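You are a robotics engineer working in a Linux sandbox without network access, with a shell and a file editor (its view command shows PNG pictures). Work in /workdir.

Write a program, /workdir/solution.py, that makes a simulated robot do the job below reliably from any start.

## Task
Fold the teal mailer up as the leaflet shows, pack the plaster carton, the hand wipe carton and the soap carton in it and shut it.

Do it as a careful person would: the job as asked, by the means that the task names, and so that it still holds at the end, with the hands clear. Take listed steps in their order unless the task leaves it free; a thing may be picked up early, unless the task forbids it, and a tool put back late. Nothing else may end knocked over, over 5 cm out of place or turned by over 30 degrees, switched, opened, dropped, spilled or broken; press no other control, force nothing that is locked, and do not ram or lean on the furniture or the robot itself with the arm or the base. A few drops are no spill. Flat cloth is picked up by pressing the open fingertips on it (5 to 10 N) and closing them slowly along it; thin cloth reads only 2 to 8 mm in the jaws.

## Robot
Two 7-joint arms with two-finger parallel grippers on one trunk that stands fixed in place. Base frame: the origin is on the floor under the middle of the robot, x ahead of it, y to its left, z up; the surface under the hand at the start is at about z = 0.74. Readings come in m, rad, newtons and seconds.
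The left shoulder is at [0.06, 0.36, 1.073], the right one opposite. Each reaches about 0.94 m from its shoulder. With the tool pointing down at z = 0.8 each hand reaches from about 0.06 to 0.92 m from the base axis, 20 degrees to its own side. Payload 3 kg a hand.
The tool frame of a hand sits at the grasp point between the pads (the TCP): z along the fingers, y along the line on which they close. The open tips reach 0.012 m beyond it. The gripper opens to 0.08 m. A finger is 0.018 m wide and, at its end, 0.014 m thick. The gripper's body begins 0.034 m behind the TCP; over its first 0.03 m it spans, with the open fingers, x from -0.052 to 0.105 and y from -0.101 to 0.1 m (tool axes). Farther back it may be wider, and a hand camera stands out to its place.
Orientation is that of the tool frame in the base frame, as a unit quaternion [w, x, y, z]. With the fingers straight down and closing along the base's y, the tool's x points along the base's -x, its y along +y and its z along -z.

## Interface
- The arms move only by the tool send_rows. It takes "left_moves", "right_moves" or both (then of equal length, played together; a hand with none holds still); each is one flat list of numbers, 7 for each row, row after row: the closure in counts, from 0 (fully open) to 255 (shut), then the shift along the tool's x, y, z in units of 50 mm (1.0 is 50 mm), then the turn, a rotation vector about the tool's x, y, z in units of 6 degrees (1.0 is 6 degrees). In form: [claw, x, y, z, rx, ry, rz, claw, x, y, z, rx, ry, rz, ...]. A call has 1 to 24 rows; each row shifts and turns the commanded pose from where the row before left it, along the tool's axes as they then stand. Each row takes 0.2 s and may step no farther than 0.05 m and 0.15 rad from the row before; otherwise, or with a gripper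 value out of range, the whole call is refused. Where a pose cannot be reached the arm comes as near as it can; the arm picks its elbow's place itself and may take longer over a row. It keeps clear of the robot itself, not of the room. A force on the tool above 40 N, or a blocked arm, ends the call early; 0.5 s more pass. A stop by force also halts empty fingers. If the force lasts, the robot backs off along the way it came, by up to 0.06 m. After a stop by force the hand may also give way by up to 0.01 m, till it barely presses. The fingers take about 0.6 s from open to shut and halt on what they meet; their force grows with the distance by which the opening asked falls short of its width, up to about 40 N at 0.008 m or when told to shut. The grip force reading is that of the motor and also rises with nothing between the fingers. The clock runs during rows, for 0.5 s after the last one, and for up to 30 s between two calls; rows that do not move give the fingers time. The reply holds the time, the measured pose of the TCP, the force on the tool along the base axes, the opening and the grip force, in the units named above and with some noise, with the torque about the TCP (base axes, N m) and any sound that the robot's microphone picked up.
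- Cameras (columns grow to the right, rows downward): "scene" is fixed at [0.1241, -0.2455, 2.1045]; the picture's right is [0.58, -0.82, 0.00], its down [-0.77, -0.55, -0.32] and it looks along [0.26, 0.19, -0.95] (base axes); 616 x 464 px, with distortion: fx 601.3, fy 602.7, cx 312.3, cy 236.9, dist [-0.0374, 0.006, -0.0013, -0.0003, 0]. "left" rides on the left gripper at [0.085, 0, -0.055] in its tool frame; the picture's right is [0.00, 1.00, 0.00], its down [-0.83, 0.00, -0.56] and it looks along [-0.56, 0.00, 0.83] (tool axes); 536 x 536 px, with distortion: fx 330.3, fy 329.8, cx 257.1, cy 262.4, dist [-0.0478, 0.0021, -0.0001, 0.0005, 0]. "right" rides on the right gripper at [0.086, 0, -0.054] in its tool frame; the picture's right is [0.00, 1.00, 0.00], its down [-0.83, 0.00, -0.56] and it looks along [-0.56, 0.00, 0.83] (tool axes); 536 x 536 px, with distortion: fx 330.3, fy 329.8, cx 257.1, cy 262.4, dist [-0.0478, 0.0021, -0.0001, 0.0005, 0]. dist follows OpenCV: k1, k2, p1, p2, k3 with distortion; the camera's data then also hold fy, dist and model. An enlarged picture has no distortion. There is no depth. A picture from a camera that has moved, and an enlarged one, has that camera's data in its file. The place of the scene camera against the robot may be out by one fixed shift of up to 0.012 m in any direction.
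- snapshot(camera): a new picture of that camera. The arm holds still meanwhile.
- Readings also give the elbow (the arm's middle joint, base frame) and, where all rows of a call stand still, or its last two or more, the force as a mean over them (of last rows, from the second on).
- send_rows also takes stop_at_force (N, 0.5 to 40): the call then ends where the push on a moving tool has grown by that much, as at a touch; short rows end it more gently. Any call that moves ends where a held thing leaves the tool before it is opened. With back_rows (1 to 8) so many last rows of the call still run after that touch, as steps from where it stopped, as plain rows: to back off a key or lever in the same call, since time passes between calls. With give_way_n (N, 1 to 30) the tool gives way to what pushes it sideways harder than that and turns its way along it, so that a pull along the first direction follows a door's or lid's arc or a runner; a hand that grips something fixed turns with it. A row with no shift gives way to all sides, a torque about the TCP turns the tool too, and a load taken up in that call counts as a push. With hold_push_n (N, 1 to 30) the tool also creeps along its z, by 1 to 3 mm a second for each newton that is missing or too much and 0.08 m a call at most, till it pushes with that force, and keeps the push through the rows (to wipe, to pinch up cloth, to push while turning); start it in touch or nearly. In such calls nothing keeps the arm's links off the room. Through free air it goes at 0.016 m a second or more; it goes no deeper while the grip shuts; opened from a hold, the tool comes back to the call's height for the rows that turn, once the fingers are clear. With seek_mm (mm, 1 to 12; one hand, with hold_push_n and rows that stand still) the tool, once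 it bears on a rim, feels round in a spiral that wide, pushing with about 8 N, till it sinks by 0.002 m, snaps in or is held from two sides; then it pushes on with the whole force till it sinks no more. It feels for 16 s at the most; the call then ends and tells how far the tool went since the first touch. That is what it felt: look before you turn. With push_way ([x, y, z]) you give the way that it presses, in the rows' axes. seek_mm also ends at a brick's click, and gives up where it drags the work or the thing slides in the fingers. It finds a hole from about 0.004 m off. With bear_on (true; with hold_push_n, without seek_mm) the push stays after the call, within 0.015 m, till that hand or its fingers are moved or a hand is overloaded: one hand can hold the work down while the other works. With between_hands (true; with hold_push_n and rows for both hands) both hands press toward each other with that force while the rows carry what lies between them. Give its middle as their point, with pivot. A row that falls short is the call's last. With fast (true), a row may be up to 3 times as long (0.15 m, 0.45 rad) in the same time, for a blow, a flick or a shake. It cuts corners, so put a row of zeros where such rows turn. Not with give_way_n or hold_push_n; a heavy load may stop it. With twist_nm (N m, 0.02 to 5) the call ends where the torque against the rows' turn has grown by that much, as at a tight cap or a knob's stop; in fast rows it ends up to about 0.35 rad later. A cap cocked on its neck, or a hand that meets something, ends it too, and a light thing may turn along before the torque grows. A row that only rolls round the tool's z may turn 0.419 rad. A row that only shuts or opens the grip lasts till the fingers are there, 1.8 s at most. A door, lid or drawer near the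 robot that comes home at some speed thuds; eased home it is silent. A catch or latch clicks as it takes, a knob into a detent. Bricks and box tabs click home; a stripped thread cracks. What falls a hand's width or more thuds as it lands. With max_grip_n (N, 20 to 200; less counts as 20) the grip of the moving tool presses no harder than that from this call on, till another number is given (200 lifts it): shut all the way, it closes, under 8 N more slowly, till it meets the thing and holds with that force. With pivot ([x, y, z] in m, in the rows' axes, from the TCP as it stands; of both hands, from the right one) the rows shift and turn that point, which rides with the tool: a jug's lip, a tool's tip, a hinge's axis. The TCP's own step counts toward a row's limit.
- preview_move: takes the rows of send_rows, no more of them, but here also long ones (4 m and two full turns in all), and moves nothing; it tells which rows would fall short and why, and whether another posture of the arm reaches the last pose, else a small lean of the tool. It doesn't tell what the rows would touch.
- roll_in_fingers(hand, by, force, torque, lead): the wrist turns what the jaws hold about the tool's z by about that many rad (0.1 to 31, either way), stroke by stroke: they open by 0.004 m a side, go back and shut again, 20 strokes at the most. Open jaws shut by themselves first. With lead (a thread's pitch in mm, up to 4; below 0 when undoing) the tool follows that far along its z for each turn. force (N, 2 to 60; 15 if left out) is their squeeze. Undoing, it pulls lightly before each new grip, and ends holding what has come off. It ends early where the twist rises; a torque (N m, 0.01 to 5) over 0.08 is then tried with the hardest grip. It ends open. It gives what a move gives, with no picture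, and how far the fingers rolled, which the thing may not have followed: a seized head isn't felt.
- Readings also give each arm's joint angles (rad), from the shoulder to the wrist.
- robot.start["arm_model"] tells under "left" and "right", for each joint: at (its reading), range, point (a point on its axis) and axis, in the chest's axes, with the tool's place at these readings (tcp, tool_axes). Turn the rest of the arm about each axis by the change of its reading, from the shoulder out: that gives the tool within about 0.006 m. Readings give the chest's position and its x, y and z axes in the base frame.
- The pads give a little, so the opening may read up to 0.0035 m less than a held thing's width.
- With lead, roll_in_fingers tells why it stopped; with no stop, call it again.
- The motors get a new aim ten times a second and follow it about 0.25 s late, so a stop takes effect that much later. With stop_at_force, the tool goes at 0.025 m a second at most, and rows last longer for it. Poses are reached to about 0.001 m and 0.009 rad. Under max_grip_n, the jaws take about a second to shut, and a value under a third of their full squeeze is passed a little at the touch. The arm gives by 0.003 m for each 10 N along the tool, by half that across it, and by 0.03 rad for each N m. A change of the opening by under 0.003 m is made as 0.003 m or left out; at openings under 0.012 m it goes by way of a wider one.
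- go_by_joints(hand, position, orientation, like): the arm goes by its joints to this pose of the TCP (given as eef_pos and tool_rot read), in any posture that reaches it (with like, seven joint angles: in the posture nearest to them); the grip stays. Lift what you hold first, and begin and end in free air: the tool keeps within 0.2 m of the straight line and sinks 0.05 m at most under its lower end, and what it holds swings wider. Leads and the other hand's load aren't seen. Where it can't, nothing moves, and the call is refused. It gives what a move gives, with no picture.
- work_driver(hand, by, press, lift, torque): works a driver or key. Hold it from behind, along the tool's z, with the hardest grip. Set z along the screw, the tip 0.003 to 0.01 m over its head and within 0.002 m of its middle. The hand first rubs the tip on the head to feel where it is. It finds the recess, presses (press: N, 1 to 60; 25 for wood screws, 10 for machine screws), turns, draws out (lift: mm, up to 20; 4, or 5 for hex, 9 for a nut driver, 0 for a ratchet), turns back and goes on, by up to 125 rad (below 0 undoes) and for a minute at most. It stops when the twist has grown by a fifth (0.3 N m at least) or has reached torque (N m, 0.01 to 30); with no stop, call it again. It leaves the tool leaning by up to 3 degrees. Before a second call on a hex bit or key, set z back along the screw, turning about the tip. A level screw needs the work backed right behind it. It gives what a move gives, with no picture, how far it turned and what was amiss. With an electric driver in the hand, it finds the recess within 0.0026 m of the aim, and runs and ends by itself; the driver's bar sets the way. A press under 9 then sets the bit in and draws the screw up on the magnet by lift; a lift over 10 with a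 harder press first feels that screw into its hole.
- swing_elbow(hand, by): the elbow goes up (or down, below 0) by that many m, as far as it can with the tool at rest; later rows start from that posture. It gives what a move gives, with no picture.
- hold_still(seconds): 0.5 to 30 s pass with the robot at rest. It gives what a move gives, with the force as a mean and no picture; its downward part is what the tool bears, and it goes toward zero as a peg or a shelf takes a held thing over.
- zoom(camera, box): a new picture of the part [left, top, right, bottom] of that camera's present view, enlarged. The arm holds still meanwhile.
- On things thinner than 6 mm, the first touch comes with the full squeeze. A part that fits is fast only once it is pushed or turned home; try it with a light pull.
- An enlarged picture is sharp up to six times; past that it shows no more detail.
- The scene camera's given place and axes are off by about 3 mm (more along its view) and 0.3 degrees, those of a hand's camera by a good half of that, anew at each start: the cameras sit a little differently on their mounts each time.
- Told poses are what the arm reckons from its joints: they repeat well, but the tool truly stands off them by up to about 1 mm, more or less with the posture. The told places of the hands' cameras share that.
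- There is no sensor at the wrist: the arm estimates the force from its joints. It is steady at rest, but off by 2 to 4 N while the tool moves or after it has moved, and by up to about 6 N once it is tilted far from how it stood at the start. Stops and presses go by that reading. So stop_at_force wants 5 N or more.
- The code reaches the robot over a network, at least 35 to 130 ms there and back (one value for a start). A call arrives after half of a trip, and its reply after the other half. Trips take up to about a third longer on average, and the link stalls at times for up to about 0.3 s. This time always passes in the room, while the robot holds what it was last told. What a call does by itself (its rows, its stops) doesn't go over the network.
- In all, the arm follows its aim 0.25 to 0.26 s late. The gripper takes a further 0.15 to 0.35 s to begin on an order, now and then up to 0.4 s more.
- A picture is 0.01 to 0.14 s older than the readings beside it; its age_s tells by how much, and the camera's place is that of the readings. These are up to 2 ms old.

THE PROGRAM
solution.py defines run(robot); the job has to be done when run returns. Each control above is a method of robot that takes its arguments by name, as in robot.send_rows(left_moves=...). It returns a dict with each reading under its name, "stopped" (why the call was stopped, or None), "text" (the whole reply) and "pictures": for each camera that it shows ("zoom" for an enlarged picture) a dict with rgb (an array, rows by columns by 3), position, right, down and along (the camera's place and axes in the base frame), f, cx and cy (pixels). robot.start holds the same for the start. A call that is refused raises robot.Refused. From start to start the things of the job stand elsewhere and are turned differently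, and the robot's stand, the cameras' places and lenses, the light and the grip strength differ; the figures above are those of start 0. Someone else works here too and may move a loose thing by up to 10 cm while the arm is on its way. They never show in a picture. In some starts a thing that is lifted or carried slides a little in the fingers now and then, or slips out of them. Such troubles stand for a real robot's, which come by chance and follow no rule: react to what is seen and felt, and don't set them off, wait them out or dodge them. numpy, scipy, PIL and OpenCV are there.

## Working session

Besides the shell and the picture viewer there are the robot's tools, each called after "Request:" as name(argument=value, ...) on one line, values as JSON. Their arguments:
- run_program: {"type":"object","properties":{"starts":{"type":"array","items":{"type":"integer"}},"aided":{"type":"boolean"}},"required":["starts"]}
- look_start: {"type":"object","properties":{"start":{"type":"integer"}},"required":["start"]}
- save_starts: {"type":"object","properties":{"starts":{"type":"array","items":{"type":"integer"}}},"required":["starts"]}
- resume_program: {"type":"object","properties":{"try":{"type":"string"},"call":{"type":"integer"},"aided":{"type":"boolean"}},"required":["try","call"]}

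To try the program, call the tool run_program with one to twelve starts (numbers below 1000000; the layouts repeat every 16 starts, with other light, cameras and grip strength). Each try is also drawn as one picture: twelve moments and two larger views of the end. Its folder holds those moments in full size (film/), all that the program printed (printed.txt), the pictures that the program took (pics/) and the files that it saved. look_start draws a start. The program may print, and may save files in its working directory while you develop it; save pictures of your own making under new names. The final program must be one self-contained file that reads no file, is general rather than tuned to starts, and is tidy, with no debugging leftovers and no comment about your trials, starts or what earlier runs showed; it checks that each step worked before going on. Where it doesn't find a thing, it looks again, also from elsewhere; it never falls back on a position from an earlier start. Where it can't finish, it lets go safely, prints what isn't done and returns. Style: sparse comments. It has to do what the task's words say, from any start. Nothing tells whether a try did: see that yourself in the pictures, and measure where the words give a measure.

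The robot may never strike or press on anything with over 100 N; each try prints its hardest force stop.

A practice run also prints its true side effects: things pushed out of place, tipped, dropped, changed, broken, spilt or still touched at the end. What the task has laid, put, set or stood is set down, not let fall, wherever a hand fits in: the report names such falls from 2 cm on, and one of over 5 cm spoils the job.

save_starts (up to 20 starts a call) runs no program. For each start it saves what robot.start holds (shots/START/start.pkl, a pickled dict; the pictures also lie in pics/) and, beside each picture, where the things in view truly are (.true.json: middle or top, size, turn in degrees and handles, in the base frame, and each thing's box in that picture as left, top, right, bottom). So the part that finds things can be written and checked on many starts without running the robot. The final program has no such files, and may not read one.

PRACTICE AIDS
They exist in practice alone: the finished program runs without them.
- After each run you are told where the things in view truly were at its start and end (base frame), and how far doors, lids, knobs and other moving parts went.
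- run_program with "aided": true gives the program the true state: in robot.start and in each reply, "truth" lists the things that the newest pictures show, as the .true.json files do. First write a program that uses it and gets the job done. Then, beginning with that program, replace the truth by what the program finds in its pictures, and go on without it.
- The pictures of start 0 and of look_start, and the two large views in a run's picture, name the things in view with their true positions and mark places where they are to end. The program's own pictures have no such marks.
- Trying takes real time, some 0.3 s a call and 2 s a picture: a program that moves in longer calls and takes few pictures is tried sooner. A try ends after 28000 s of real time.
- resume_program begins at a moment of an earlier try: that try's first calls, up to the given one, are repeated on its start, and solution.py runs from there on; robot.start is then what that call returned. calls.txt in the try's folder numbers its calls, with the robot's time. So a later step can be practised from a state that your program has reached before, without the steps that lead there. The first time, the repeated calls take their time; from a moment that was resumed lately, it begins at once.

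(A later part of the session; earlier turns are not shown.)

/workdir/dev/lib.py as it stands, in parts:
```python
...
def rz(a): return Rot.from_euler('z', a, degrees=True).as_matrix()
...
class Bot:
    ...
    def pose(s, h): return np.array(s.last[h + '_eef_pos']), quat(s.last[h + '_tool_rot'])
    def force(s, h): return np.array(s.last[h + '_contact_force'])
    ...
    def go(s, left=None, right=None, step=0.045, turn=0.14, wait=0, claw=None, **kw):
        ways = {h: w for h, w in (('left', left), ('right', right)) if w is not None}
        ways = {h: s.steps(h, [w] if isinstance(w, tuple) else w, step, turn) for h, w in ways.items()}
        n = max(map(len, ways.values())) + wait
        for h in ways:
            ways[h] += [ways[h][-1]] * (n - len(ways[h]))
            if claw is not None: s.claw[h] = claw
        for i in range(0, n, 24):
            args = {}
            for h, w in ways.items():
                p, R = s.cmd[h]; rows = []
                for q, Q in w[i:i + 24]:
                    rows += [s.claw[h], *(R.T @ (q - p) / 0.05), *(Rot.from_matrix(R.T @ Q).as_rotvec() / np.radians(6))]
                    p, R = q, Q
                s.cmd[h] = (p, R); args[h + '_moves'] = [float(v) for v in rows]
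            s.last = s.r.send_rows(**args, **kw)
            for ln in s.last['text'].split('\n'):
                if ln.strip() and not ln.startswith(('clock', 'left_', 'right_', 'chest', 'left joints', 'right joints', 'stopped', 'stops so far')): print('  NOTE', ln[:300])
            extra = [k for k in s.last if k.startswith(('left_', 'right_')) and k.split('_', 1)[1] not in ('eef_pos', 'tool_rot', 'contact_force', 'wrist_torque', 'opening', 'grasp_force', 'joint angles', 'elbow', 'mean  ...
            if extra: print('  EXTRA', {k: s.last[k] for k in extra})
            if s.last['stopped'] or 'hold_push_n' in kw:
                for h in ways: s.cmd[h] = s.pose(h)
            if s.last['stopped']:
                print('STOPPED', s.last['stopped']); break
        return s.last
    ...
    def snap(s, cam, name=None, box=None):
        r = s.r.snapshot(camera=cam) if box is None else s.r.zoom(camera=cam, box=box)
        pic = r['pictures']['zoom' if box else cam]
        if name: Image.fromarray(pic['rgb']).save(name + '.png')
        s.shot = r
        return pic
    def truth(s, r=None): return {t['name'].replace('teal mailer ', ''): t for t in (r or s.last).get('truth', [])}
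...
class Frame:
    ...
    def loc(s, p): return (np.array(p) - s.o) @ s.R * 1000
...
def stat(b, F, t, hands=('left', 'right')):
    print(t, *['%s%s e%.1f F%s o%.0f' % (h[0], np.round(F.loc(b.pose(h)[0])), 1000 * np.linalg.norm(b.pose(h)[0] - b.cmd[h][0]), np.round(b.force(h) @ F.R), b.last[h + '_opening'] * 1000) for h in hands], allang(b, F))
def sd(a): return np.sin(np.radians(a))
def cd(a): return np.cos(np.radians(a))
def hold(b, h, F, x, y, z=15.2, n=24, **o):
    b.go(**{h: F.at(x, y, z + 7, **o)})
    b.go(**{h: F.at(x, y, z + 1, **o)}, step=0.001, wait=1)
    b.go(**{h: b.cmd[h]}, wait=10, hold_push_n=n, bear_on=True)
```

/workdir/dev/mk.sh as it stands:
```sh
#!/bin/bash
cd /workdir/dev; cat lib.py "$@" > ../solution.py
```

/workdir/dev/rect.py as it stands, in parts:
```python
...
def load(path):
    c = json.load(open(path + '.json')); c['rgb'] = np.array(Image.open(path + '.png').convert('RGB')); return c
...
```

```bash
cd /workdir
python3 - <<'E'
import json,numpy as np
acc={}
for s in range(16):
    T={}
    for c in ('scene','left','right'):
        for t in json.load(open(f'/workdir/shots/{s}/pics/000_{c}.true.json'))['things']: T[t['name'].replace('teal mailer ','')]=t
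    m=T['teal mailer']; a=np.radians(m['yaw']); R=np.array([[np.cos(a),-np.sin(a)],[np.sin(a),np.cos(a)]])
    for n,t in T.items():
        if 'pivot' in t: acc.setdefault(n,[]).append(np.r_[(np.array(t['pivot'][:2])-m['centre'][:2])@R,(np.array(t['centre'][:2])-m['centre'][:2])@R]*1000)
for n,v in acc.items(): print(n,np.round(np.mean(v,0),1),len(v))
E
```

```text
left inner wall [-165.5    0.2 -194.2    0.4] 10
left wall top [-158.7   -0.  -162.2   -0. ] 11
right lid wing [ 89.7 172.4 111.1 175.4] 12
right back ear [ 97.6  88.6 123.7  86.4] 11
left outer wall [-100.7    0.  -129.9   -0. ] 13
lid [  0.2 117.    0.4 174.4] 13
back wall [ 0.2 58.9  0.4 88.1] 13
left front ear [ -97.3  -88.6 -123.5  -86.7] 11
left back ear [ -97.3   89.  -123.5   86.7] 13
right outer wall [100.8  -0.3 129.9  -0.3] 10
tuck flap [  0.4 231.6   0.6 257.1] 10
left lid wing [ -89.1  173.  -110.4  175.8] 9
right wall top [ 1.588e+02 -1.000e-01  1.623e+02 -1.000e-01] 8
right inner wall [165.7  -0.3 194.1  -0.2] 10
right front ear [ 97.3 -88.8 123.3 -86.9] 9
front wall [ -0.1 -59.1   0.1 -87.9] 11
```

```bash
cd /workdir; cat > dev/ops.py <<'E'
def yaw_of(F): return np.degrees(np.arctan2(F.R[1, 0], F.R[0, 0]))
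PIV = {'left outer wall': (-100.7, 0), 'right outer wall': (100.7, 0), 'front wall': (0, -59), 'back wall': (0, 59)}
FLAT = {'left wall top': ((-158.7, 0), 'left outer wall'), 'right wall top': ((158.7, 0), 'right outer wall'), 'left inner wall': ((-165.6, 0), 'left outer wall'), 'right inner wall': ((165.6, 0), 'right outer wall'), 'lid': ((0, 117), 'back wall'), 'tuck flap': ((0, 231.6), 'back wall')}
def retruth(b, cams=('scene',)):
    T = {}
    for c in cams: b.snap(c); T.update(b.truth(b.shot))
    A = [(0, 0)]; B = [T['teal mailer']['centre'][:2]]
    for n, v in PIV.items():
        if n in T: A.append(v); B.append(T[n]['pivot'][:2])
    for n, (v, par) in FLAT.items():
        if n in T and T[n]['pivot'][2] < 0.7435: A.append(v); B.append(T[n]['pivot'][:2])
    A = np.array(A) / 1000; B = np.array(B); a = A - A.mean(0); c = B - B.mean(0)
    yaw = np.degrees(np.arctan2((a[:, 0] * c[:, 1] - a[:, 1] * c[:, 0]).sum(), (a * c).sum())) if len(A) > 2 else T['teal mailer']['yaw']
    return Frame(B.mean(0) - rz(yaw)[:2, :2] @ A.mean(0), yaw)
def op_cage(b, F, goal, gyaw):
    def at(s, G, gap, z): return G.at(s * (153 + 14 + gap), -s * (61 + 9 + gap), z, xh=(0, -s, 0))
    b.go(left=at(-1, F, 7, 80), right=at(1, F, 7, 80), claw=255)
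    b.go(left=at(-1, F, 7, 20), right=at(1, F, 7, 20))
    b.go(left=[at(-1, F, 7, 13), at(-1, F, 1.5, 13)], right=[at(1, F, 7, 13), at(1, F, 1.5, 13)], step=0.002)
    c = F.o[:2]; y0 = yaw_of(F); n = 20
    Gs = [Frame(c + (np.array(goal) - c) * k / n, y0 + (gyaw - y0) * k / n) for k in range(1, n + 1)]
    b.go(left=[at(-1, G, 1.5, 13) for G in Gs], right=[at(1, G, 1.5, 13) for G in Gs]); G = Gs[-1]; stat(b, G, 'moved')
    b.go(left=[at(-1, G, 6, 14), at(-1, G, 6, 120)], right=[at(1, G, 6, 14), at(1, G, 6, 120)])
def op_front(b, F):
    X = 28
    H = dict(zdir=(0, -0.36, -1), xh=(0, 1, 0)); P = dict(xh=(0, -1, 0))
    b.go(left=F.at(10, 5, 120, **H), right=F.at(X, -140, 120, **P), claw=255)
    hold(b, 'left', F, 10, 5, z=17.5, **H); b.snap('scene')
    def st(t): stat(b, F, t)
    def arc(a, r=55): return F.at(X, -59 - 9 - r * cd(a), 13 + r * sd(a), **P)
    b.go(right=F.at(X, -133, 15, **P))
    for top in (45, 60):
        b.go(right=[F.at(X, -129, 13, **P), arc(0)], step=0.001); st(0)
        b.go(right=[arc(a) for a in np.linspace(0, top, 11)[1:]]); st(top)
        if top == 45: b.go(right=[F.at(X, -135, 52, **P), F.at(X, -133, 15, **P)], step=0.02); st('off')
    def pu(a, r=45):
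        l = np.clip(a - 70, 0, 30)
        z = np.array([0, sd(l), -cd(l)]); f = np.array([0, cd(l), sd(l)])
        c = np.array([X, -59 - r * cd(a) - 1.5 * sd(a), 1.5 + r * sd(a) - 1.5 * cd(a)])
        return F.at(*(c - 12 * z - 9 * f), zdir=z, **P)
    b.go(right=[pu(t) for t in range(70, 136, 5)], wait=2); st(135)
    robot = b.r; robot.hold_still(seconds=25); b.go(right=b.cmd['right']); st('held')
    b.go(right=[pu(t) for t in range(130, 69, -10)] + [F.at(X, -125, 45, **P)], step=0.02, wait=2); st('off')
E
cat > dev/e12.py <<'E'
def run(robot):
    b = Bot(robot); F = retruth(b)
    op_cage(b, F, (0.50, -0.06), -40)
    F = retruth(b); print(F.o, yaw_of(F))
    op_front(b, F)
E
dev/mk.sh ops.py e12.py
```

```text
(no output)
```

Request:
run_program(starts=[13], aided=true)

```text
start 13: the program ran to its end; ended at 65 s after 22 calls; force stops 1, the hardest at 40 N; side effects: refill box is still touched; picture: runs/025_start13/film.png
truly, at the start (base frame, m): teal mailer middle [0.502, -0.188, 0.741], turned -4.0 degrees; plaster carton middle [0.44, -0.409, 0.748], turned 51.0 degrees; teal mailer inside top [0.502, -0.184, 0.743], turned -4.0 degrees; hand wipe carton middle [0.551, -0.38, 0.748], turned -34.0 degrees; soap carton middle [0.475, 0.255, 0.748], turned -96.0 degrees; teal mailer front wall middle [0.496, -0.276, 0.741], turned to 0.0 degrees (shut 90.0, open 0.0); teal mailer tuck flap middle [0.519, 0.068, 0.741], turned to -0.0 degrees (shut 90.0, open 0.0); teal mailer left front ear middle [0.373, -0.267, 0.741], turned to -0.0 degrees (shut 90.0, open 0.0); teal mailer lid middle [0.513, -0.014, 0.741], turned to -0.0 degrees (shut 90.0, open 0.0); teal mailer left lid wing middle [0.403, -0.006, 0.741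], turned to 0.0 degrees (shut 90.0, open 0.0); teal mailer right front ear middle [0.619, -0.283, 0.741], turned to -0.0 degrees (shut 90.0, open 0.0); teal mailer back wall middle [0.508, -0.1, 0.741], turned to -0.0 degrees (shut 90.0, open 0.0); teal mailer right lid wing middle [0.624, -0.02, 0.741], turned to 0.0 degrees (shut 90.0, open 0.0); teal mailer left back ear middle [0.384, -0.094, 0.741], turned to 0.0 degrees (shut 90.0, open 0.0); teal mailer left outer wall middle [0.372, -0.18, 0.741], turned to -0.0 degrees (shut 90.0, open 0.0); teal mailer left wall top middle [0.34, -0.178, 0.741], turned to -0.0 degrees (shut 90.0, open 0.0)
truly, at the end (base frame, m): teal mailer middle [0.499, -0.066, 0.741], turned -38.0 degrees; plaster carton middle [0.44, -0.409, 0.748], turned 51.0 degrees; teal mailer inside top [0.501, -0.063, 0.743], turned -38.0 degrees; hand wipe carton middle [0.551, -0.38, 0.748], turned -34.0 degrees; soap carton middle [0.475, 0.255, 0.748], turned -96.0 degrees; teal mailer front wall middle [0.445, -0.135, 0.742], turned to 0.1 degrees (shut 90.0, open 0.0); teal mailer back wall middle [0.553, 0.004, 0.741], turned to -0.0 degrees (shut 90.0, open 0.0); teal mailer right front ear middle [0.544, -0.21, 0.742], turned to 0.1 degrees (shut 90.0, open 0.0); teal mailer right outer wall middle [0.602, -0.145, 0.741], turned to 0.0 degrees (shut 90.0, open 0.0); teal mailer left outer wall middle [0.396, 0.014, 0.741], turned to 0.0 degrees (shut 90.0, open 0.0); teal mailer right back ear middle [0.649, -0.072, 0.742], turned to 0.0 degrees (shut 90.0, open 0.0); teal mailer right wall top middle [0.627, -0.165, 0.742], turned to 0.1 degrees (shut 90.0, open 0.0); teal mailer left back ear middle [0.454, 0.078, 0.742], turned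 to 0.4 degrees (shut 90.0, open 0.0); teal mailer left front ear middle [0.348, -0.059, 0.742], turned to 0.1 degrees (shut 90.0, open 0.0); teal mailer left wall top middle [0.37, 0.033, 0.742], turned to 0.0 degrees (shut 90.0, open 0.0); teal mailer lid middle [0.605, 0.072, 0.741], turned to 0.0 degrees (shut 90.0, open 0.0)
truly, parts that move: teal mailer front wall turns from 90 (shut) to 0 (open) degrees: 0 at the start, 0 to 0.1 on the way, 0.1 at the end; teal mailer tuck flap turns from 90 (shut) to 0 (open) degrees: -0 at the start, -0 to -0 on the way, -0 at the end; teal mailer left front ear turns from 90 (shut) to 0 (open) degrees: -0 at the start, -0 to 0.1 on the way, 0.1 at the end; teal mailer lid turns from 90 (shut) to 0 (open) degrees: -0 at the start, -0 to -0 on the way, 0 at the end; teal mailer left lid wing turns from 90 (shut) to 0 (open) degrees: 0 at the start, 0 to 0.1 on the way, 0.1 at the end; teal mailer right front ear turns from 90 (shut) to 0 (open) degrees: -0 at the start, -0 to 0.1 on the way, 0.1 at the end; teal mailer back wall turns from 90 (shut) to 0 (open) degrees: -0 at the start, -0 to -0 on the way, -0 at the end; teal mailer right lid wing turns from 90 (shut) to 0 (open) degrees: 0 at the start, 0 to 0 on the way, 0 at the end
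moved l[-168.   72.   13.] e0.4 F[-2. -1.  2.] o0 r[169. -72.  13.] e0.6 F[ 1. -1. -2.] o0  M[ 1. -9.  2.] 2 t0
[ 0.4947 -0.0667  0.74  ] -37.91698592553374
STOPPED stopped in row 4 (left hand): the force on the tool passed its limit at 40 N (the readings are from after the stop); the commanded pose is now the measured one
0 l[12.  3. 18.] e0.1 F[ 0. -0.  2.] o0 r[  28. -124.   13.] e0.7 F[-1. -1. -2.] o0 lbe=0 M[1. 2. 1.] -0 t0
45 l[12.  3. 18.] e0.0 F[-0. -1.  2.] o0 r[  28. -108.   52.] e0.7 F[-0.  0. -3.] o0 lbe=0 M[1. 2. 1.] -0 t0
off l[12.  3. 18.] e0.1 F[ 1. -1.  1.] o0 r[  28. -133.   15.] e0.7 F[-1.  0. -1.] o0 lbe=0 M[2. 3. 1.] -0 t0
0 l[12.  3. 18.] e0.0 F[ 1. -1.  1.] o0 r[  28. -124.   13.] e1.0 F[-1.  0. -2.] o0 lbe=0 M[2. 3. 1.] -0 t0
60 l[12.  3. 18.] e0.0 F[ 1. -1.  1.] o0 r[ 28. -96.  61.] e1.0 F[-0. -0. -1.] o0 lbe=0 M[2. 3. 1.] -0 t0
135 l[12.  3. 18.] e0.1 F[-0. -1.  2.] o0 r[ 28. -43.  41.] e1.6 F[ 1. -2. -2.] o0 lbe=0 M[2. 3. 1.] -0 t0
held l[12.  3. 18.] e0.1 F[-0. -1.  2.] o0 r[ 28. -43.  41.] e1.6 F[ 1. -2. -2.] o0 lbe=0 M[2. 3. 1.] -0 t0
off l[12.  3. 18.] e0.0 F[-0. -0.  2.] o0 r[  28. -126.   45.] e1.0 F[-0.  0. -2.] o0  M[3. 3. 1.] -0 t0
```

```bash
cd /workdir; cut -c1-150 runs/025_start13/calls.txt | head -16; cat > dev/e14.py <<'E'
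def run(robot):
    b = Bot(robot); F = retruth(b); P = dict(xh=(0, -1, 0))
    b.go(right=F.at(28, -200, 60, **P))
    for lean, n, claw, xy in ((20, 24, 255, (10, 5)), (0, 24, 255, (10, 5)), (20, 16, 255, (10, 5)), (20, 24, 100, (10, 5)), (20, 24, 255, (10, 5)), (20, 24, 255, (30, 10)), (10, 24, 255, (10, 5))):
        H = dict(zdir=(0, -sd(lean), -cd(lean)), xh=(0, 1, 0)); z = 3 + 12.3 * cd(lean) + 9 * sd(lean)
        b.go(left=F.at(*xy, 40, **H), claw=claw, wait=2)
        hold(b, 'left', F, *xy, z=z, n=n, **H)
        o = '%d %d %d: ' % (lean, n, claw)
        for k in range(5):
            b.go(right=F.at(28, -200 + 5 * (k % 2 == 0), 60, **P), step=0.001)
            o += ' %s%s' % (np.round(F.loc(b.pose('left')[0]), 1), np.round(b.force('left') @ F.R))
            if b.last['stopped']: break
        print(o, b.last.get('left_still pressing with'))
        b.cmd['left'] = b.pose('left')
E
dev/mk.sh ops.py e14.py
```

```text
1 0.1 s snapshot
2 3.0 s send_rows
3 4.0 s send_rows
4 6.2 s send_rows
5 10.7 s send_rows
6 12.2 s send_rows
7 12.3 s snapshot
8 14.0 s send_rows
9 15.2 s send_rows
10 17.1 s send_rows
11 18.3 s send_rows
12 18.3 s snapshot
13 19.5 s send_rows
14 22.3 s send_rows
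15 24.8 s send_rows
16 26.2 s send_rows
```

Request:
resume_program(try="025_start13", call=7, aided=true)

```text
start 13: the program ran to its end; ended at 110 s after 65 calls; force stops 4, the hardest at 40 N; side effects: refill box is still touched; picture: runs/026_start13/film.png
truly, at the start (base frame, m): teal mailer middle [0.502, -0.188, 0.741], turned -4.0 degrees; plaster carton middle [0.44, -0.409, 0.748], turned 51.0 degrees; teal mailer inside top [0.502, -0.184, 0.743], turned -4.0 degrees; hand wipe carton middle [0.551, -0.38, 0.748], turned -34.0 degrees; soap carton middle [0.475, 0.255, 0.748], turned -96.0 degrees; teal mailer front wall middle [0.496, -0.276, 0.741], turned to 0.0 degrees (shut 90.0, open 0.0); teal mailer tuck flap middle [0.519, 0.068, 0.741], turned to -0.0 degrees (shut 90.0, open 0.0); teal mailer left front ear middle [0.373, -0.267, 0.741], turned to -0.0 degrees (shut 90.0, open 0.0); teal mailer lid middle [0.513, -0.014, 0.741], turned to -0.0 degrees (shut 90.0, open 0.0); teal mailer left lid wing middle [0.403, -0.006, 0.741], turned to 0.0 degrees (shut 90.0, open 0.0); teal mailer right front ear middle [0.619, -0.283, 0.741], turned to -0.0 degrees (shut 90.0, open 0.0); teal mailer back wall middle [0.508, -0.1, 0.741], turned to -0.0 degrees (shut 90.0, open 0.0); teal mailer right lid wing middle [0.624, -0.02, 0.741], turned to 0.0 degrees (shut 90.0, open 0.0); teal mailer left back ear middle [0.384, -0.094, 0.741], turned to 0.0 degrees (shut 90.0, open 0.0); teal mailer left outer wall middle [0.372, -0.18, 0.741], turned to -0.0 degrees (shut 90.0, open 0.0); teal mailer left wall top middle [0.34, -0.178, 0.741], turned to -0.0 degrees (shut 90.0, open 0.0)
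truly, at the end (base frame, m): teal mailer middle [0.497, -0.071, 0.741], turned -38.0 degrees; plaster carton middle [0.44, -0.409, 0.748], turned 51.0 degrees; teal mailer inside top [0.499, -0.068, 0.743], turned -38.0 degrees; hand wipe carton middle [0.551, -0.38, 0.748], turned -34.0 degrees; soap carton middle [0.475, 0.255, 0.748], turned -96.0 degrees; teal mailer back wall middle [0.551, -0.001, 0.741], turned to 0.0 degrees (shut 90.0, open 0.0); teal mailer front wall middle [0.443, -0.14, 0.742], turned to 0.2 degrees (shut 90.0, open 0.0); teal mailer right outer wall middle [0.599, -0.151, 0.742], turned to 0.1 degrees (shut 90.0, open 0.0); teal mailer left outer wall middle [0.395, 0.009, 0.742], turned to 0.0 degrees (shut 90.0, open 0.0); teal mailer right back ear middle [0.648, -0.079, 0.742], turned to 0.0 degrees (shut 90.0, open 0.0); teal mailer right front ear middle [0.541, -0.215, 0.742], turned to 0.1 degrees (shut 90.0, open 0.0); teal mailer left back ear middle [0.453, 0.074, 0.742], turned to 0.4 degrees (shut 90.0, open 0.0); teal mailer right wall top middle [0.625, -0.171, 0.742], turned to 0.0 degrees (shut 90.0, open 0.0); teal mailer left front ear middle [0.346, -0.063, 0.742], turned to 0.1 degrees (shut 90.0, open 0.0); teal mailer lid middle [0.604, 0.067, 0.742], turned to -0.0 degrees (shut 90.0, open 0.0); teal mailer left wall top middle [0.369, 0.029, 0.742], turned to 0.0 degrees (shut 90.0, open 0.0)
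truly, parts that move: teal mailer front wall turns from 90 (shut) to 0 (open) degrees: 0 at the start, 0 to 0.2 on the way, 0.2 at the end; teal mailer tuck flap turns from 90 (shut) to 0 (open) degrees: -0 at the start, -0 to -0 on the way, -0 at the end; teal mailer left front ear turns from 90 (shut) to 0 (open) degrees: -0 at the start, -0 to 0.1 on the way, 0.1 at the end; teal mailer lid turns from 90 (shut) to 0 (open) degrees: -0 at the start, -0 to -0 on the way, -0 at the end; teal mailer left lid wing turns from 90 (shut) to 0 (open) degrees: 0 at the start, 0 to 0.1 on the way, 0.1 at the end; teal mailer right front ear turns from 90 (shut) to 0 (open) degrees: -0 at the start, -0 to 0.1 on the way, 0.1 at the end; teal mailer back wall turns from 90 (shut) to 0 (open) degrees: -0 at the start, -0 to -0 on the way, 0 at the end; teal mailer right lid wing turns from 90 (shut) to 0 (open) degrees: 0 at the start, 0 to 0 on the way, 0 at the end
20 24 255:  [10.9  3.3 17.3][-6.  4. 24.] [10.9  3.2 17.3][-5.  4. 24.] [10.9  3.2 17.3][-5.  4. 24.] [11.   3.1 17.3][-5.  4. 24.] [11.   3.1 17.3][-5.  4. 24.] 24
0 24 255:  [ 9.2  2.1 15.2][-7.  2. 25.] [ 9.1  2.1 15.1][-7.  0. 25.] [ 9.1  2.1 15.1][-7.  0. 24.] [ 9.2  2.2 15.1][-7.  0. 25.] [ 9.2  2.2 15.1][-7. -0. 24.] 24
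STOPPED stopped in row 1 (left hand): the force on the tool passed its limit at 40 N (the readings are from after the stop); the commanded pose is now the measured one
20 16 255:  [11.2  4.3 17.4][-4.  3. 16.] [11.3  4.2 17.4][-4.  3. 16.] [11.3  4.2 17.4][-4.  3. 16.] [11.3  4.1 17.4][-4.  3. 16.] [11.3  4.1 17.4][-4.  3. 16.] 16
20 24 100:  [ 9.7  3.4 17.1][-8.  3. 25.] [ 9.8  3.5 17.1][-8.  3. 25.] [ 9.8  3.5 17.1][-8.  3. 25.] [ 9.9  3.4 17.1][-7.  3. 25.] [ 9.9  3.4 17.1][-7.  3. 25.] 24
STOPPED stopped in row 1 (left hand): the force on the tool passed its limit at 40 N (the readings are from after the stop); the commanded pose is now the measured one
20 24 255:  [12.   4.3 17.3][-5.  6. 23.] [12.1  4.2 17.3][-5.  6. 23.] [12.1  4.2 17.3][-5.  6. 23.] [12.2  4.2 17.3][-5.  6. 23.] [12.2  4.2 17.3][-5.  5. 24.] 24
STOPPED stopped in row 1 (left hand): the force on the tool passed its limit at 40 N (the readings are from after the stop); the commanded pose is now the measured one
STOPPED stopped in row 2 (left hand): the force on the tool passed its limit at 40 N (the readings are from after the stop); the commanded pose is now the measured one
20 24 255:  [29.6  9.3 17.5][ 0. -1.  2.] [29.6  9.3 17.5][ 0. -1.  2.] [29.6  9.3 17.5][ 0. -1.  2.] [29.6  9.3 17.6][ 0. -1.  2.] [29.6  9.3 17.5][ 0. -0.  2.] None
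10 24 255:  [10.6  4.4 16.4][-7.  3. 22.] [10.7  4.5 16.4][-7.  3. 23.] [10.7  4.4 16.4][-6.  3. 22.] [10.7  4.4 16.4][-8.  4. 25.] [10.8  4.3 16.3][-8.  3. 25.] 24
```

```bash
cd /workdir; cat > dev/e14.py <<'E'
import time
def run(robot):
    b = Bot(robot); F = retruth(b); P = dict(xh=(0, -1, 0)); rng = np.random.default_rng(1)
    b.go(right=F.at(28, -200, 60, **P))
    for lean, n, claw in ((20, 24, 255), (0, 24, 255), (20, 16, 255), (20, 24, 100), (0, 24, 100), (0, 16, 255)):
        H = dict(zdir=(0, -sd(lean), -cd(lean)), xh=(0, 1, 0)); z = 3 + 12.3 * cd(lean) + 9 * sd(lean); o = '%d %d %d: ' % (lean, n, claw)
        for k in range(8):
            xy = rng.uniform(-25, 25, 2); s = ''
            def chk(t):
                nonlocal s
                if b.last['stopped']: s += t + b.last['stopped'][15:17]
            b.go(left=F.at(*xy, z + 7, **H), claw=claw, wait=1); chk('a')
            b.go(left=F.at(*xy, z + 0.5, **H), step=0.001, wait=1); chk('b'); e = F.loc(b.pose('left')[0])[2] - z
            b.go(left=b.cmd['left'], wait=8, hold_push_n=n, bear_on=True); chk('c')
            b.go(right=F.at(28, -200 + 20 * (k % 2 == 0), 60, **P), step=0.001); chk('d')
            p, R = b.pose('left'); b.cmd['left'] = (p, R); f = b.force('left') @ F.R
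            b.go(left=(p + [0, 0, 0.02], R), step=0.01); chk('e')
            o += ' [%s%.1f %.0f]' % (s, e, np.hypot(*f[:2]))
        print(o)
E
sed -i "s/print('STOPPED', s.last\['stopped'\]); break/(None if getattr(s, 'quiet', 0) else print('STOPPED', s.last['stopped'][:90])); break/" dev/lib.py; sed -i 's/rng = np.random/b.quiet = 1; rng = np.random/' dev/e14.py
dev/mk.sh ops.py e14.py
```

```text
(no output)
```

Request:
resume_program(try="025_start13", call=7, aided=true)

```text
start 13: the program ran to its end; ended at 545 s after 242 calls; force stops 16, the hardest at 40 N; side effects: none; picture: runs/027_start13/film.png
truly, at the start (base frame, m): teal mailer middle [0.502, -0.188, 0.741], turned -4.0 degrees; plaster carton middle [0.44, -0.409, 0.748], turned 51.0 degrees; teal mailer inside top [0.502, -0.184, 0.743], turned -4.0 degrees; hand wipe carton middle [0.551, -0.38, 0.748], turned -34.0 degrees; soap carton middle [0.475, 0.255, 0.748], turned -96.0 degrees; teal mailer front wall middle [0.496, -0.276, 0.741], turned to 0.0 degrees (shut 90.0, open 0.0); teal mailer tuck flap middle [0.519, 0.068, 0.741], turned to -0.0 degrees (shut 90.0, open 0.0); teal mailer left front ear middle [0.373, -0.267, 0.741], turned to -0.0 degrees (shut 90.0, open 0.0); teal mailer lid middle [0.513, -0.014, 0.741], turned to -0.0 degrees (shut 90.0, open 0.0); teal mailer left lid wing middle [0.403, -0.006, 0.741], turned to 0.0 degrees (shut 90.0, open 0.0); teal mailer right front ear middle [0.619, -0.283, 0.741], turned to -0.0 degrees (shut 90.0, open 0.0); teal mailer back wall middle [0.508, -0.1, 0.741], turned to -0.0 degrees (shut 90.0, open 0.0); teal mailer right lid wing middle [0.624, -0.02, 0.741], turned to 0.0 degrees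 (shut 90.0, open 0.0); teal mailer left back ear middle [0.384, -0.094, 0.741], turned to 0.0 degrees (shut 90.0, open 0.0); teal mailer left outer wall middle [0.372, -0.18, 0.741], turned to -0.0 degrees (shut 90.0, open 0.0); teal mailer left wall top middle [0.34, -0.178, 0.741], turned to -0.0 degrees (shut 90.0, open 0.0)
truly, at the end (base frame, m): teal mailer middle [0.529, -0.1, 0.741], turned -37.0 degrees; plaster carton middle [0.44, -0.409, 0.748], turned 51.0 degrees; teal mailer inside top [0.531, -0.096, 0.743], turned -37.0 degrees; hand wipe carton middle [0.551, -0.38, 0.748], turned -34.0 degrees; teal mailer left outer wall middle [0.426, -0.021, 0.742], turned to 0.1 degrees (shut 90.0, open 0.0); teal mailer left wall top middle [0.4, -0.001, 0.742], turned to -0.0 degrees (shut 90.0, open 0.0); teal mailer back wall middle [0.582, -0.03, 0.742], turned to 0.0 degrees (shut 90.0, open 0.0); teal mailer left back ear middle [0.483, 0.044, 0.742], turned to 0.3 degrees (shut 90.0, open 0.0); teal mailer front wall middle [0.476, -0.169, 0.742], turned to 0.3 degrees (shut 90.0, open 0.0); teal mailer left front ear middle [0.378, -0.094, 0.742], turned to 0.2 degrees (shut 90.0, open 0.0); teal mailer left inner wall middle [0.375, 0.018, 0.742], turned to -0.0 degrees (shut 90.0, open 0.0); teal mailer left lid wing middle [0.547, 0.107, 0.742], turned to 0.1 degrees (shut 90.0, open 0.0); teal mailer lid middle [0.635, 0.039, 0.742], turned to -0.0 degrees (shut 90.0, open 0.0); teal mailer right front ear middle [0.575, -0.244, 0.742], turned to 0.2 degrees (shut 90.0, open 0.0); teal mailer right outer wall middle [0.632, -0.179, 0.742], turned to 0.0 degrees (shut 90.0, open 0.0); teal mailer right back ear middle [0.68, -0.106, 0.742],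 turned to 0.3 degrees (shut 90.0, open 0.0)
truly, parts that move: teal mailer front wall turns from 90 (shut) to 0 (open) degrees: 0 at the start, 0 to 0.3 on the way, 0.3 at the end; teal mailer tuck flap turns from 90 (shut) to 0 (open) degrees: -0 at the start, -0 to -0 on the way, -0 at the end; teal mailer left front ear turns from 90 (shut) to 0 (open) degrees: -0 at the start, -0 to 0.2 on the way, 0.2 at the end; teal mailer lid turns from 90 (shut) to 0 (open) degrees: -0 at the start, -0.2 to 0.1 on the way, -0 at the end; teal mailer left lid wing turns from 90 (shut) to 0 (open) degrees: 0 at the start, 0 to 0.1 on the way, 0.1 at the end; teal mailer right front ear turns from 90 (shut) to 0 (open) degrees: -0 at the start, -0 to 0.2 on the way, 0.2 at the end; teal mailer back wall turns from 90 (shut) to 0 (open) degrees: -0 at the start, -0 to 0.2 on the way, 0 at the end; teal mailer right lid wing turns from 90 (shut) to 0 (open) degrees: 0 at the start, 0 to 0 on the way, 0 at the end
20 24 255:  [-0.0 7] [-0.5 5] [-0.4 7] [a2 0.4 8] [-0.5 6] [-0.5 9] [a2 1.1 6] [-0.3 8]
0 24 255:  [-0.0 8] [-0.1 8] [a2 0.2 9] [a2 0.4 8] [a2 -0.1 8] [a2 0.2 6] [a2 c3 -0.0 0] [-0.1 8]
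20 16 255:  [-0.5 5] [a2 0.1 4] [-0.5 4] [-0.2 3] [-0.4 4] [-0.1 4] [c5 -0.4 1] [-0.0 5]
20 24 100:  [-0.2 6] [-0.3 10] [-0.2 4] [-0.4 7] [a3 0.2 8] [-0.3 6] [a2 -0.0 5] [-0.3 6]
0 24 100:  [-0.3 9] [-0.1 1] [-0.2 10] [-0.2 6] [a2 0.2 10] [a2 0.2 8] [-0.2 8] [-0.0 8]
0 16 255:  [a2 -0.0 5] [-0.1 5] [-0.2 3] [a2 -0.1 2] [-0.0 4] [-0.2 5] [-0.1 4] [-0.2 4]
```

```bash
cd /workdir
cat > dev/e15.py <<'E'
def run(robot):
    b = Bot(robot); F = Frame((0.4947, -0.0667), -37.917); P = dict(xh=(0, -1, 0))
    stat(b, F, 'start'); print(b.last['left_joint angles'], b.last['right_joint angles'], b.last['left_elbow'], b.last['right_elbow'])
    for k in range(1, 6):
        b.go(right=F.at(28, -133 + 0.8 * k, 15 - 0.4 * k, **P)); stat(b, F, k)
        if b.last['stopped']: print(b.last['text'][:900]); break
    b.snap('scene', 'a')
E
dev/mk.sh ops.py e15.py
```

```text
(no output)
```

Request:
resume_program(try="025_start13", call=13, aided=true)

```text
start 13: the program ran to its end; ended at 23 s after 6 calls; force stops 1, the hardest at 40 N; side effects: refill box is still touched; picture: runs/028_start13/film.png
truly, at the start (base frame, m): teal mailer middle [0.502, -0.188, 0.741], turned -4.0 degrees; plaster carton middle [0.44, -0.409, 0.748], turned 51.0 degrees; teal mailer inside top [0.502, -0.184, 0.743], turned -4.0 degrees; hand wipe carton middle [0.551, -0.38, 0.748], turned -34.0 degrees; soap carton middle [0.475, 0.255, 0.748], turned -96.0 degrees; teal mailer front wall middle [0.496, -0.276, 0.741], turned to 0.0 degrees (shut 90.0, open 0.0); teal mailer tuck flap middle [0.519, 0.068, 0.741], turned to -0.0 degrees (shut 90.0, open 0.0); teal mailer left front ear middle [0.373, -0.267, 0.741], turned to -0.0 degrees (shut 90.0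, open 0.0); teal mailer lid middle [0.513, -0.014, 0.741], turned to -0.0 degrees (shut 90.0, open 0.0); teal mailer left lid wing middle [0.403, -0.006, 0.741], turned to 0.0 degrees (shut 90.0, open 0.0); teal mailer right front ear middle [0.619, -0.283, 0.741], turned to -0.0 degrees (shut 90.0, open 0.0); teal mailer back wall middle [0.508, -0.1, 0.741], turned to -0.0 degrees (shut 90.0, open 0.0); teal mailer right lid wing middle [0.624, -0.02, 0.741], turned to 0.0 degrees (shut 90.0, open 0.0); teal mailer left back ear middle [0.384, -0.094, 0.741], turned to 0.0 degrees (shut 90.0, open 0.0); teal mailer left outer wall middle [0.372, -0.18, 0.741], turned to -0.0 degrees (shut 90.0, open 0.0); teal mailer left wall top middle [0.34, -0.178, 0.741], turned to -0.0 degrees (shut 90.0, open 0.0)
truly, at the end (base frame, m): teal mailer middle [0.495, -0.068, 0.741], turned -38.0 degrees; plaster carton middle [0.44, -0.409, 0.748], turned 51.0 degrees; teal mailer inside top [0.498, -0.064, 0.743], turned -38.0 degrees; hand wipe carton middle [0.551, -0.38, 0.748], turned -34.0 degrees; teal mailer front wall middle [0.441, -0.137, 0.742], turned to 0.0 degrees (shut 90.0, open 0.0); teal mailer back wall middle [0.55, 0.002, 0.741], turned to -0.0 degrees (shut 90.0, open 0.0); teal mailer right front ear middle [0.54, -0.212, 0.742], turned to 0.1 degrees (shut 90.0, open 0.0); teal mailer right outer wall middle [0.598, -0.147, 0.742], turned to 0.0 degrees (shut 90.0, open 0.0); teal mailer right back ear middle [0.646, -0.075, 0.742], turned to 0.0 degrees (shut 90.0, open 0.0); teal mailer left outer wall middle [0.393, 0.012, 0.742], turned to 0.0 degrees (shut 90.0, open 0.0); teal mailer right wall top middle [0.624, -0.167, 0.742], turned to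 0.1 degrees (shut 90.0, open 0.0); teal mailer left front ear middle [0.345, -0.06, 0.742], turned to 0.1 degrees (shut 90.0, open 0.0); teal mailer left back ear middle [0.451, 0.077, 0.742], turned to 0.5 degrees (shut 90.0, open 0.0); teal mailer lid middle [0.603, 0.07, 0.741], turned to 0.0 degrees (shut 90.0, open 0.0); teal mailer left wall top middle [0.367, 0.032, 0.742], turned to 0.0 degrees (shut 90.0, open 0.0); teal mailer right inner wall middle [0.649, -0.187, 0.742], turned to 0.0 degrees (shut 90.0, open 0.0)
truly, parts that move: teal mailer front wall turns from 90 (shut) to 0 (open) degrees: 0 at the start, 0 to 0 on the way, 0 at the end; teal mailer tuck flap turns from 90 (shut) to 0 (open) degrees: -0 at the start, -0 to -0 on the way, -0 at the end; teal mailer left front ear turns from 90 (shut) to 0 (open) degrees: -0 at the start, -0 to 0.1 on the way, 0.1 at the end; teal mailer lid turns from 90 (shut) to 0 (open) degrees: -0 at the start, -0 to -0 on the way, 0 at the end; teal mailer left lid wing turns from 90 (shut) to 0 (open) degrees: 0 at the start, 0 to 0.1 on the way, 0.1 at the end; teal mailer right front ear turns from 90 (shut) to 0 (open) degrees: -0 at the start, -0 to 0.1 on the way, 0.1 at the end; teal mailer back wall turns from 90 (shut) to 0 (open) degrees: -0 at the start, -0 to -0 on the way, -0 at the end; teal mailer right lid wing turns from 90 (shut) to 0 (open) degrees: 0 at the start, 0 to 0 on the way, 0 at the end
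start l[12.  3. 17.] e0.0 F[-0. -1.  3.] o0 r[  28. -133.   15.] e0.0 F[-1. -0. -2.] o0 lbe=0 M[ 1. -1.  1.] -0 t0
[0.162, 0.84, 0.555, 1.911, -0.14, 0.506, -1.552] [0.351, 0.391, 0.047, 2.63, -0.143, 0.124, -0.372] [0.3312, 0.2709, 1.2321] [0.244, -0.289, 1.334]
1 l[12.  3. 17.] e0.0 F[-0. -0.  2.] o0 r[  28. -133.   15.] e0.9 F[-1. -0. -3.] o0 lbe=0 M[ 1. -1.  1.] -0 t0
2 l[12.  3. 17.] e0.0 F[-0. -0.  2.] o0 r[  28. -132.   15.] e0.7 F[-1. -1. -3.] o0 lbe=0 M[ 1. -1.  1.] -0 t0
3 l[12.  3. 17.] e0.1 F[-0. -0.  2.] o0 r[  28. -131.   14.] e0.3 F[-1. -1. -2.] o0 lbe=0 M[ 1. -1.  1.] -0 t0
4 l[12.  3. 17.] e0.1 F[-0. -1.  2.] o0 r[  28. -130.   14.] e0.6 F[-1. -1. -2.] o0 lbe=0 M[ 1. -1.  1.] -0 t0
5 l[12.  3. 17.] e0.0 F[ 0. -1.  2.] o0 r[  28. -129.   13.] e0.4 F[-1. -0. -2.] o0 lbe=0 M[ 1. -1.  1.] -0 t0
```

```bash
cd /workdir
python3 - <<'E'
import re
s=open('/workdir/dev/lib.py').read()
s=s[:s.index('def hold(b')]+'''def hold(b, h, F, x, y, n=24, top=3, **o):
    R = F.at(0, 0, 0, **o)[1]; z = top + 12.3 * abs(R[2, 2]) + 9 * abs(R[2, 0]) + (14 + 40 * (1 - b.claw[h] / 255)) * abs(R[2, 1])
    b.go(**{h: F.at(x, y, z + 4, **o)})
    b.go(**{h: F.at(x, y, z - n / 3.4, **o)}, step=0.0008)
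'''
open('/workdir/dev/lib.py','w').write(s)
s=open('/workdir/dev/ops.py').read()
s=s.replace("hold(b, 'left', F, 10, 5, z=17.5, **H)","hold(b, 'left', F, 10, 5, **H)").replace('seconds=25','seconds=10')
open('/workdir/dev/ops.py','w').write(s)
E
cat > dev/e15.py <<'E'
def run(robot):
    b = Bot(robot); F = retruth(b)
    op_front(b, F)
E
dev/mk.sh ops.py e15.py
```

```text
(no output)
```

Request:
resume_program(try="025_start13", call=7, aided=true)

```text
start 13: the program ran to its end; ended at 50 s after 15 calls; force stops 0; side effects: refill box is still touched; picture: runs/029_start13/film.png
truly, at the start (base frame, m): teal mailer middle [0.502, -0.188, 0.741], turned -4.0 degrees; plaster carton middle [0.44, -0.409, 0.748], turned 51.0 degrees; teal mailer inside top [0.502, -0.184, 0.743], turned -4.0 degrees; hand wipe carton middle [0.551, -0.38, 0.748], turned -34.0 degrees; soap carton middle [0.475, 0.255, 0.748], turned -96.0 degrees; teal mailer front wall middle [0.496, -0.276, 0.741], turned to 0.0 degrees (shut 90.0, open 0.0); teal mailer tuck flap middle [0.519, 0.068, 0.741], turned to -0.0 degrees (shut 90.0, open 0.0); teal mailer left front ear middle [0.373, -0.267, 0.741], turned to -0.0 degrees (shut 90.0, open 0.0); teal mailer lid middle [0.513, -0.014, 0.741], turned to -0.0 degrees (shut 90.0, open 0.0); teal mailer left lid wing middle [0.403, -0.006, 0.741], turned to 0.0 degrees (shut 90.0, open 0.0); teal mailer right front ear middle [0.619, -0.283, 0.741], turned to -0.0 degrees (shut 90.0, open 0.0); teal mailer back wall middle [0.508, -0.1, 0.741], turned to -0.0 degrees (shut 90.0, open 0.0); teal mailer right lid wing middle [0.624, -0.02, 0.741], turned to 0.0 degrees (shut 90.0, open 0.0); teal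 mailer left back ear middle [0.384, -0.094, 0.741], turned to 0.0 degrees (shut 90.0, open 0.0); teal mailer left outer wall middle [0.372, -0.18, 0.741], turned to -0.0 degrees (shut 90.0, open 0.0); teal mailer left wall top middle [0.34, -0.178, 0.741], turned to -0.0 degrees (shut 90.0, open 0.0)
truly, at the end (base frame, m): teal mailer middle [0.497, -0.067, 0.741], turned -38.0 degrees; plaster carton middle [0.44, -0.409, 0.748], turned 51.0 degrees; teal mailer inside top [0.499, -0.064, 0.743], turned -38.0 degrees; hand wipe carton middle [0.551, -0.38, 0.748], turned -34.0 degrees; teal mailer front wall middle [0.443, -0.136, 0.742], turned to 1.2 degrees (shut 90.0, open 0.0); teal mailer back wall middle [0.551, 0.003, 0.741], turned to 0.0 degrees (shut 90.0, open 0.0); teal mailer right front ear middle [0.541, -0.211, 0.742], turned to 0.1 degrees (shut 90.0, open 0.0); teal mailer right outer wall middle [0.599, -0.147, 0.741], turned to 0.0 degrees (shut 90.0, open 0.0); teal mailer left outer wall middle [0.394, 0.013, 0.741], turned to 0.0 degrees (shut 90.0, open 0.0); teal mailer right back ear middle [0.647, -0.075, 0.742], turned to 0.0 degrees (shut 90.0, open 0.0); teal mailer right wall top middle [0.624, -0.167, 0.742], turned to 0.1 degrees (shut 90.0, open 0.0); teal mailer left back ear middle [0.453, 0.077, 0.742], turned to 0.5 degrees (shut 90.0, open 0.0); teal mailer left front ear middle [0.346, -0.059, 0.742], turned to 0.1 degrees (shut 90.0, open 0.0); teal mailer lid middle [0.604, 0.071, 0.741], turned to -0.0 degrees (shut 90.0, open 0.0); teal mailer left wall top middle [0.369, 0.033, 0.742], turned to 0.0 degrees (shut 90.0, open 0.0); teal mailer right inner wall middle [0.65, -0.186, 0.742], turned to -0.0 degrees (shut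 90.0, open 0.0)
truly, parts that move: teal mailer front wall turns from 90 (shut) to 0 (open) degrees: 0 at the start, 0 to 1.2 on the way, 1.2 at the end; teal mailer tuck flap turns from 90 (shut) to 0 (open) degrees: -0 at the start, -0 to -0 on the way, -0 at the end; teal mailer left front ear turns from 90 (shut) to 0 (open) degrees: -0 at the start, -0 to 0.1 on the way, 0.1 at the end; teal mailer lid turns from 90 (shut) to 0 (open) degrees: -0 at the start, -0 to -0 on the way, -0 at the end; teal mailer left lid wing turns from 90 (shut) to 0 (open) degrees: 0 at the start, 0 to 0.1 on the way, 0.1 at the end; teal mailer right front ear turns from 90 (shut) to 0 (open) degrees: -0 at the start, -0 to 0.1 on the way, 0.1 at the end; teal mailer back wall turns from 90 (shut) to 0 (open) degrees: -0 at the start, -0 to -0 on the way, 0 at the end; teal mailer right lid wing turns from 90 (shut) to 0 (open) degrees: 0 at the start, 0 to 0 on the way, 0 at the end
0 l[10.  5. 17.] e6.7 F[-2.  0. 18.] o0 r[  28. -125.   13.] e2.3 F[-1. -7.  2.] o0 lbe=0 M[1. 1. 1.] -0 t0
45 l[10.  6. 17.] e6.7 F[-2.  0. 17.] o0 r[  28. -107.   52.] e0.4 F[-1.  0. -2.] o0 lbe=0 M[1. 1. 1.] -0 t0
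off l[10.  6. 17.] e6.7 F[-2.  0. 18.] o0 r[  28. -133.   15.] e0.5 F[-0.  0. -1.] o0 lbe=0 M[1. 1. 1.] -0 t0
0 l[10.  6. 17.] e6.7 F[-2.  1. 17.] o0 r[  28. -125.   13.] e1.8 F[-0. -4. -1.] o0 lbe=0 M[1. 1. 1.] -0 t0
60 l[10.  6. 17.] e6.7 F[-1.  0. 17.] o0 r[ 27. -95.  61.] e0.8 F[-0. -0. -1.] o0 F=1 lbe=0 M[1. 1. 1.] -0 t0
135 l[10.  6. 17.] e6.7 F[-1.  0. 17.] o0 r[ 28. -42.  40.] e0.4 F[ 1. -1. -3.] o0 F=1 lbe=0 M[1. 1. 1.] -0 t0
held l[11.  6. 17.] e6.7 F[-1.  0. 17.] o0 r[ 28. -42.  40.] e0.4 F[ 1. -1. -2.] o0 F=1 lbe=0 M[1. 1. 1.] -0 t0
off l[11.  6. 17.] e6.7 F[-1.  0. 17.] o0 r[  28. -125.   45.] e0.5 F[-1.  1. -2.] o0 F=1 lbe=0 M[2. 1. 1.] -0 t0
```

```bash
cd /workdir; cat > dev/e16.py <<'E'
def run(robot):
    b = Bot(robot); F = retruth(b); X = 28
    H = dict(zdir=(0, -0.36, -1), xh=(0, 1, 0)); P = dict(zdir=(0, sd(2.5), -1), xh=(1, 0, 0))
    def at(y, z): return F.at(X, y + 40, z + 12.3 + 54 * sd(2.5), **P)
    b.go(left=F.at(20, 30, 100, **H), claw=255); b.go(right=at(-130, 60), claw=0)
    hold(b, 'left', F, 20, 30, n=30, **H); b.snap('scene')
    def st(t): stat(b, F, t)
    def arc(a, r): return at(-59 - r * cd(a), 0.3 + r * sd(a))
    for r in (55, 53):
        b.go(right=at(-123, 3))
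        b.go(right=[at(-120, 0.3), arc(0, r)], step=0.0008); st(0); last = 0
        for e in (6, 14, 30):
            b.go(right=[arc(a, r) for a in np.linspace(last, e, 5)[1:]]); st(e); last = e
        b.go(right=at(-125, 30), step=0.02); st('off')
        if b.truth()['front wall']['now'] > 4: break
E
dev/mk.sh ops.py e16.py
```

```text
(no output)
```

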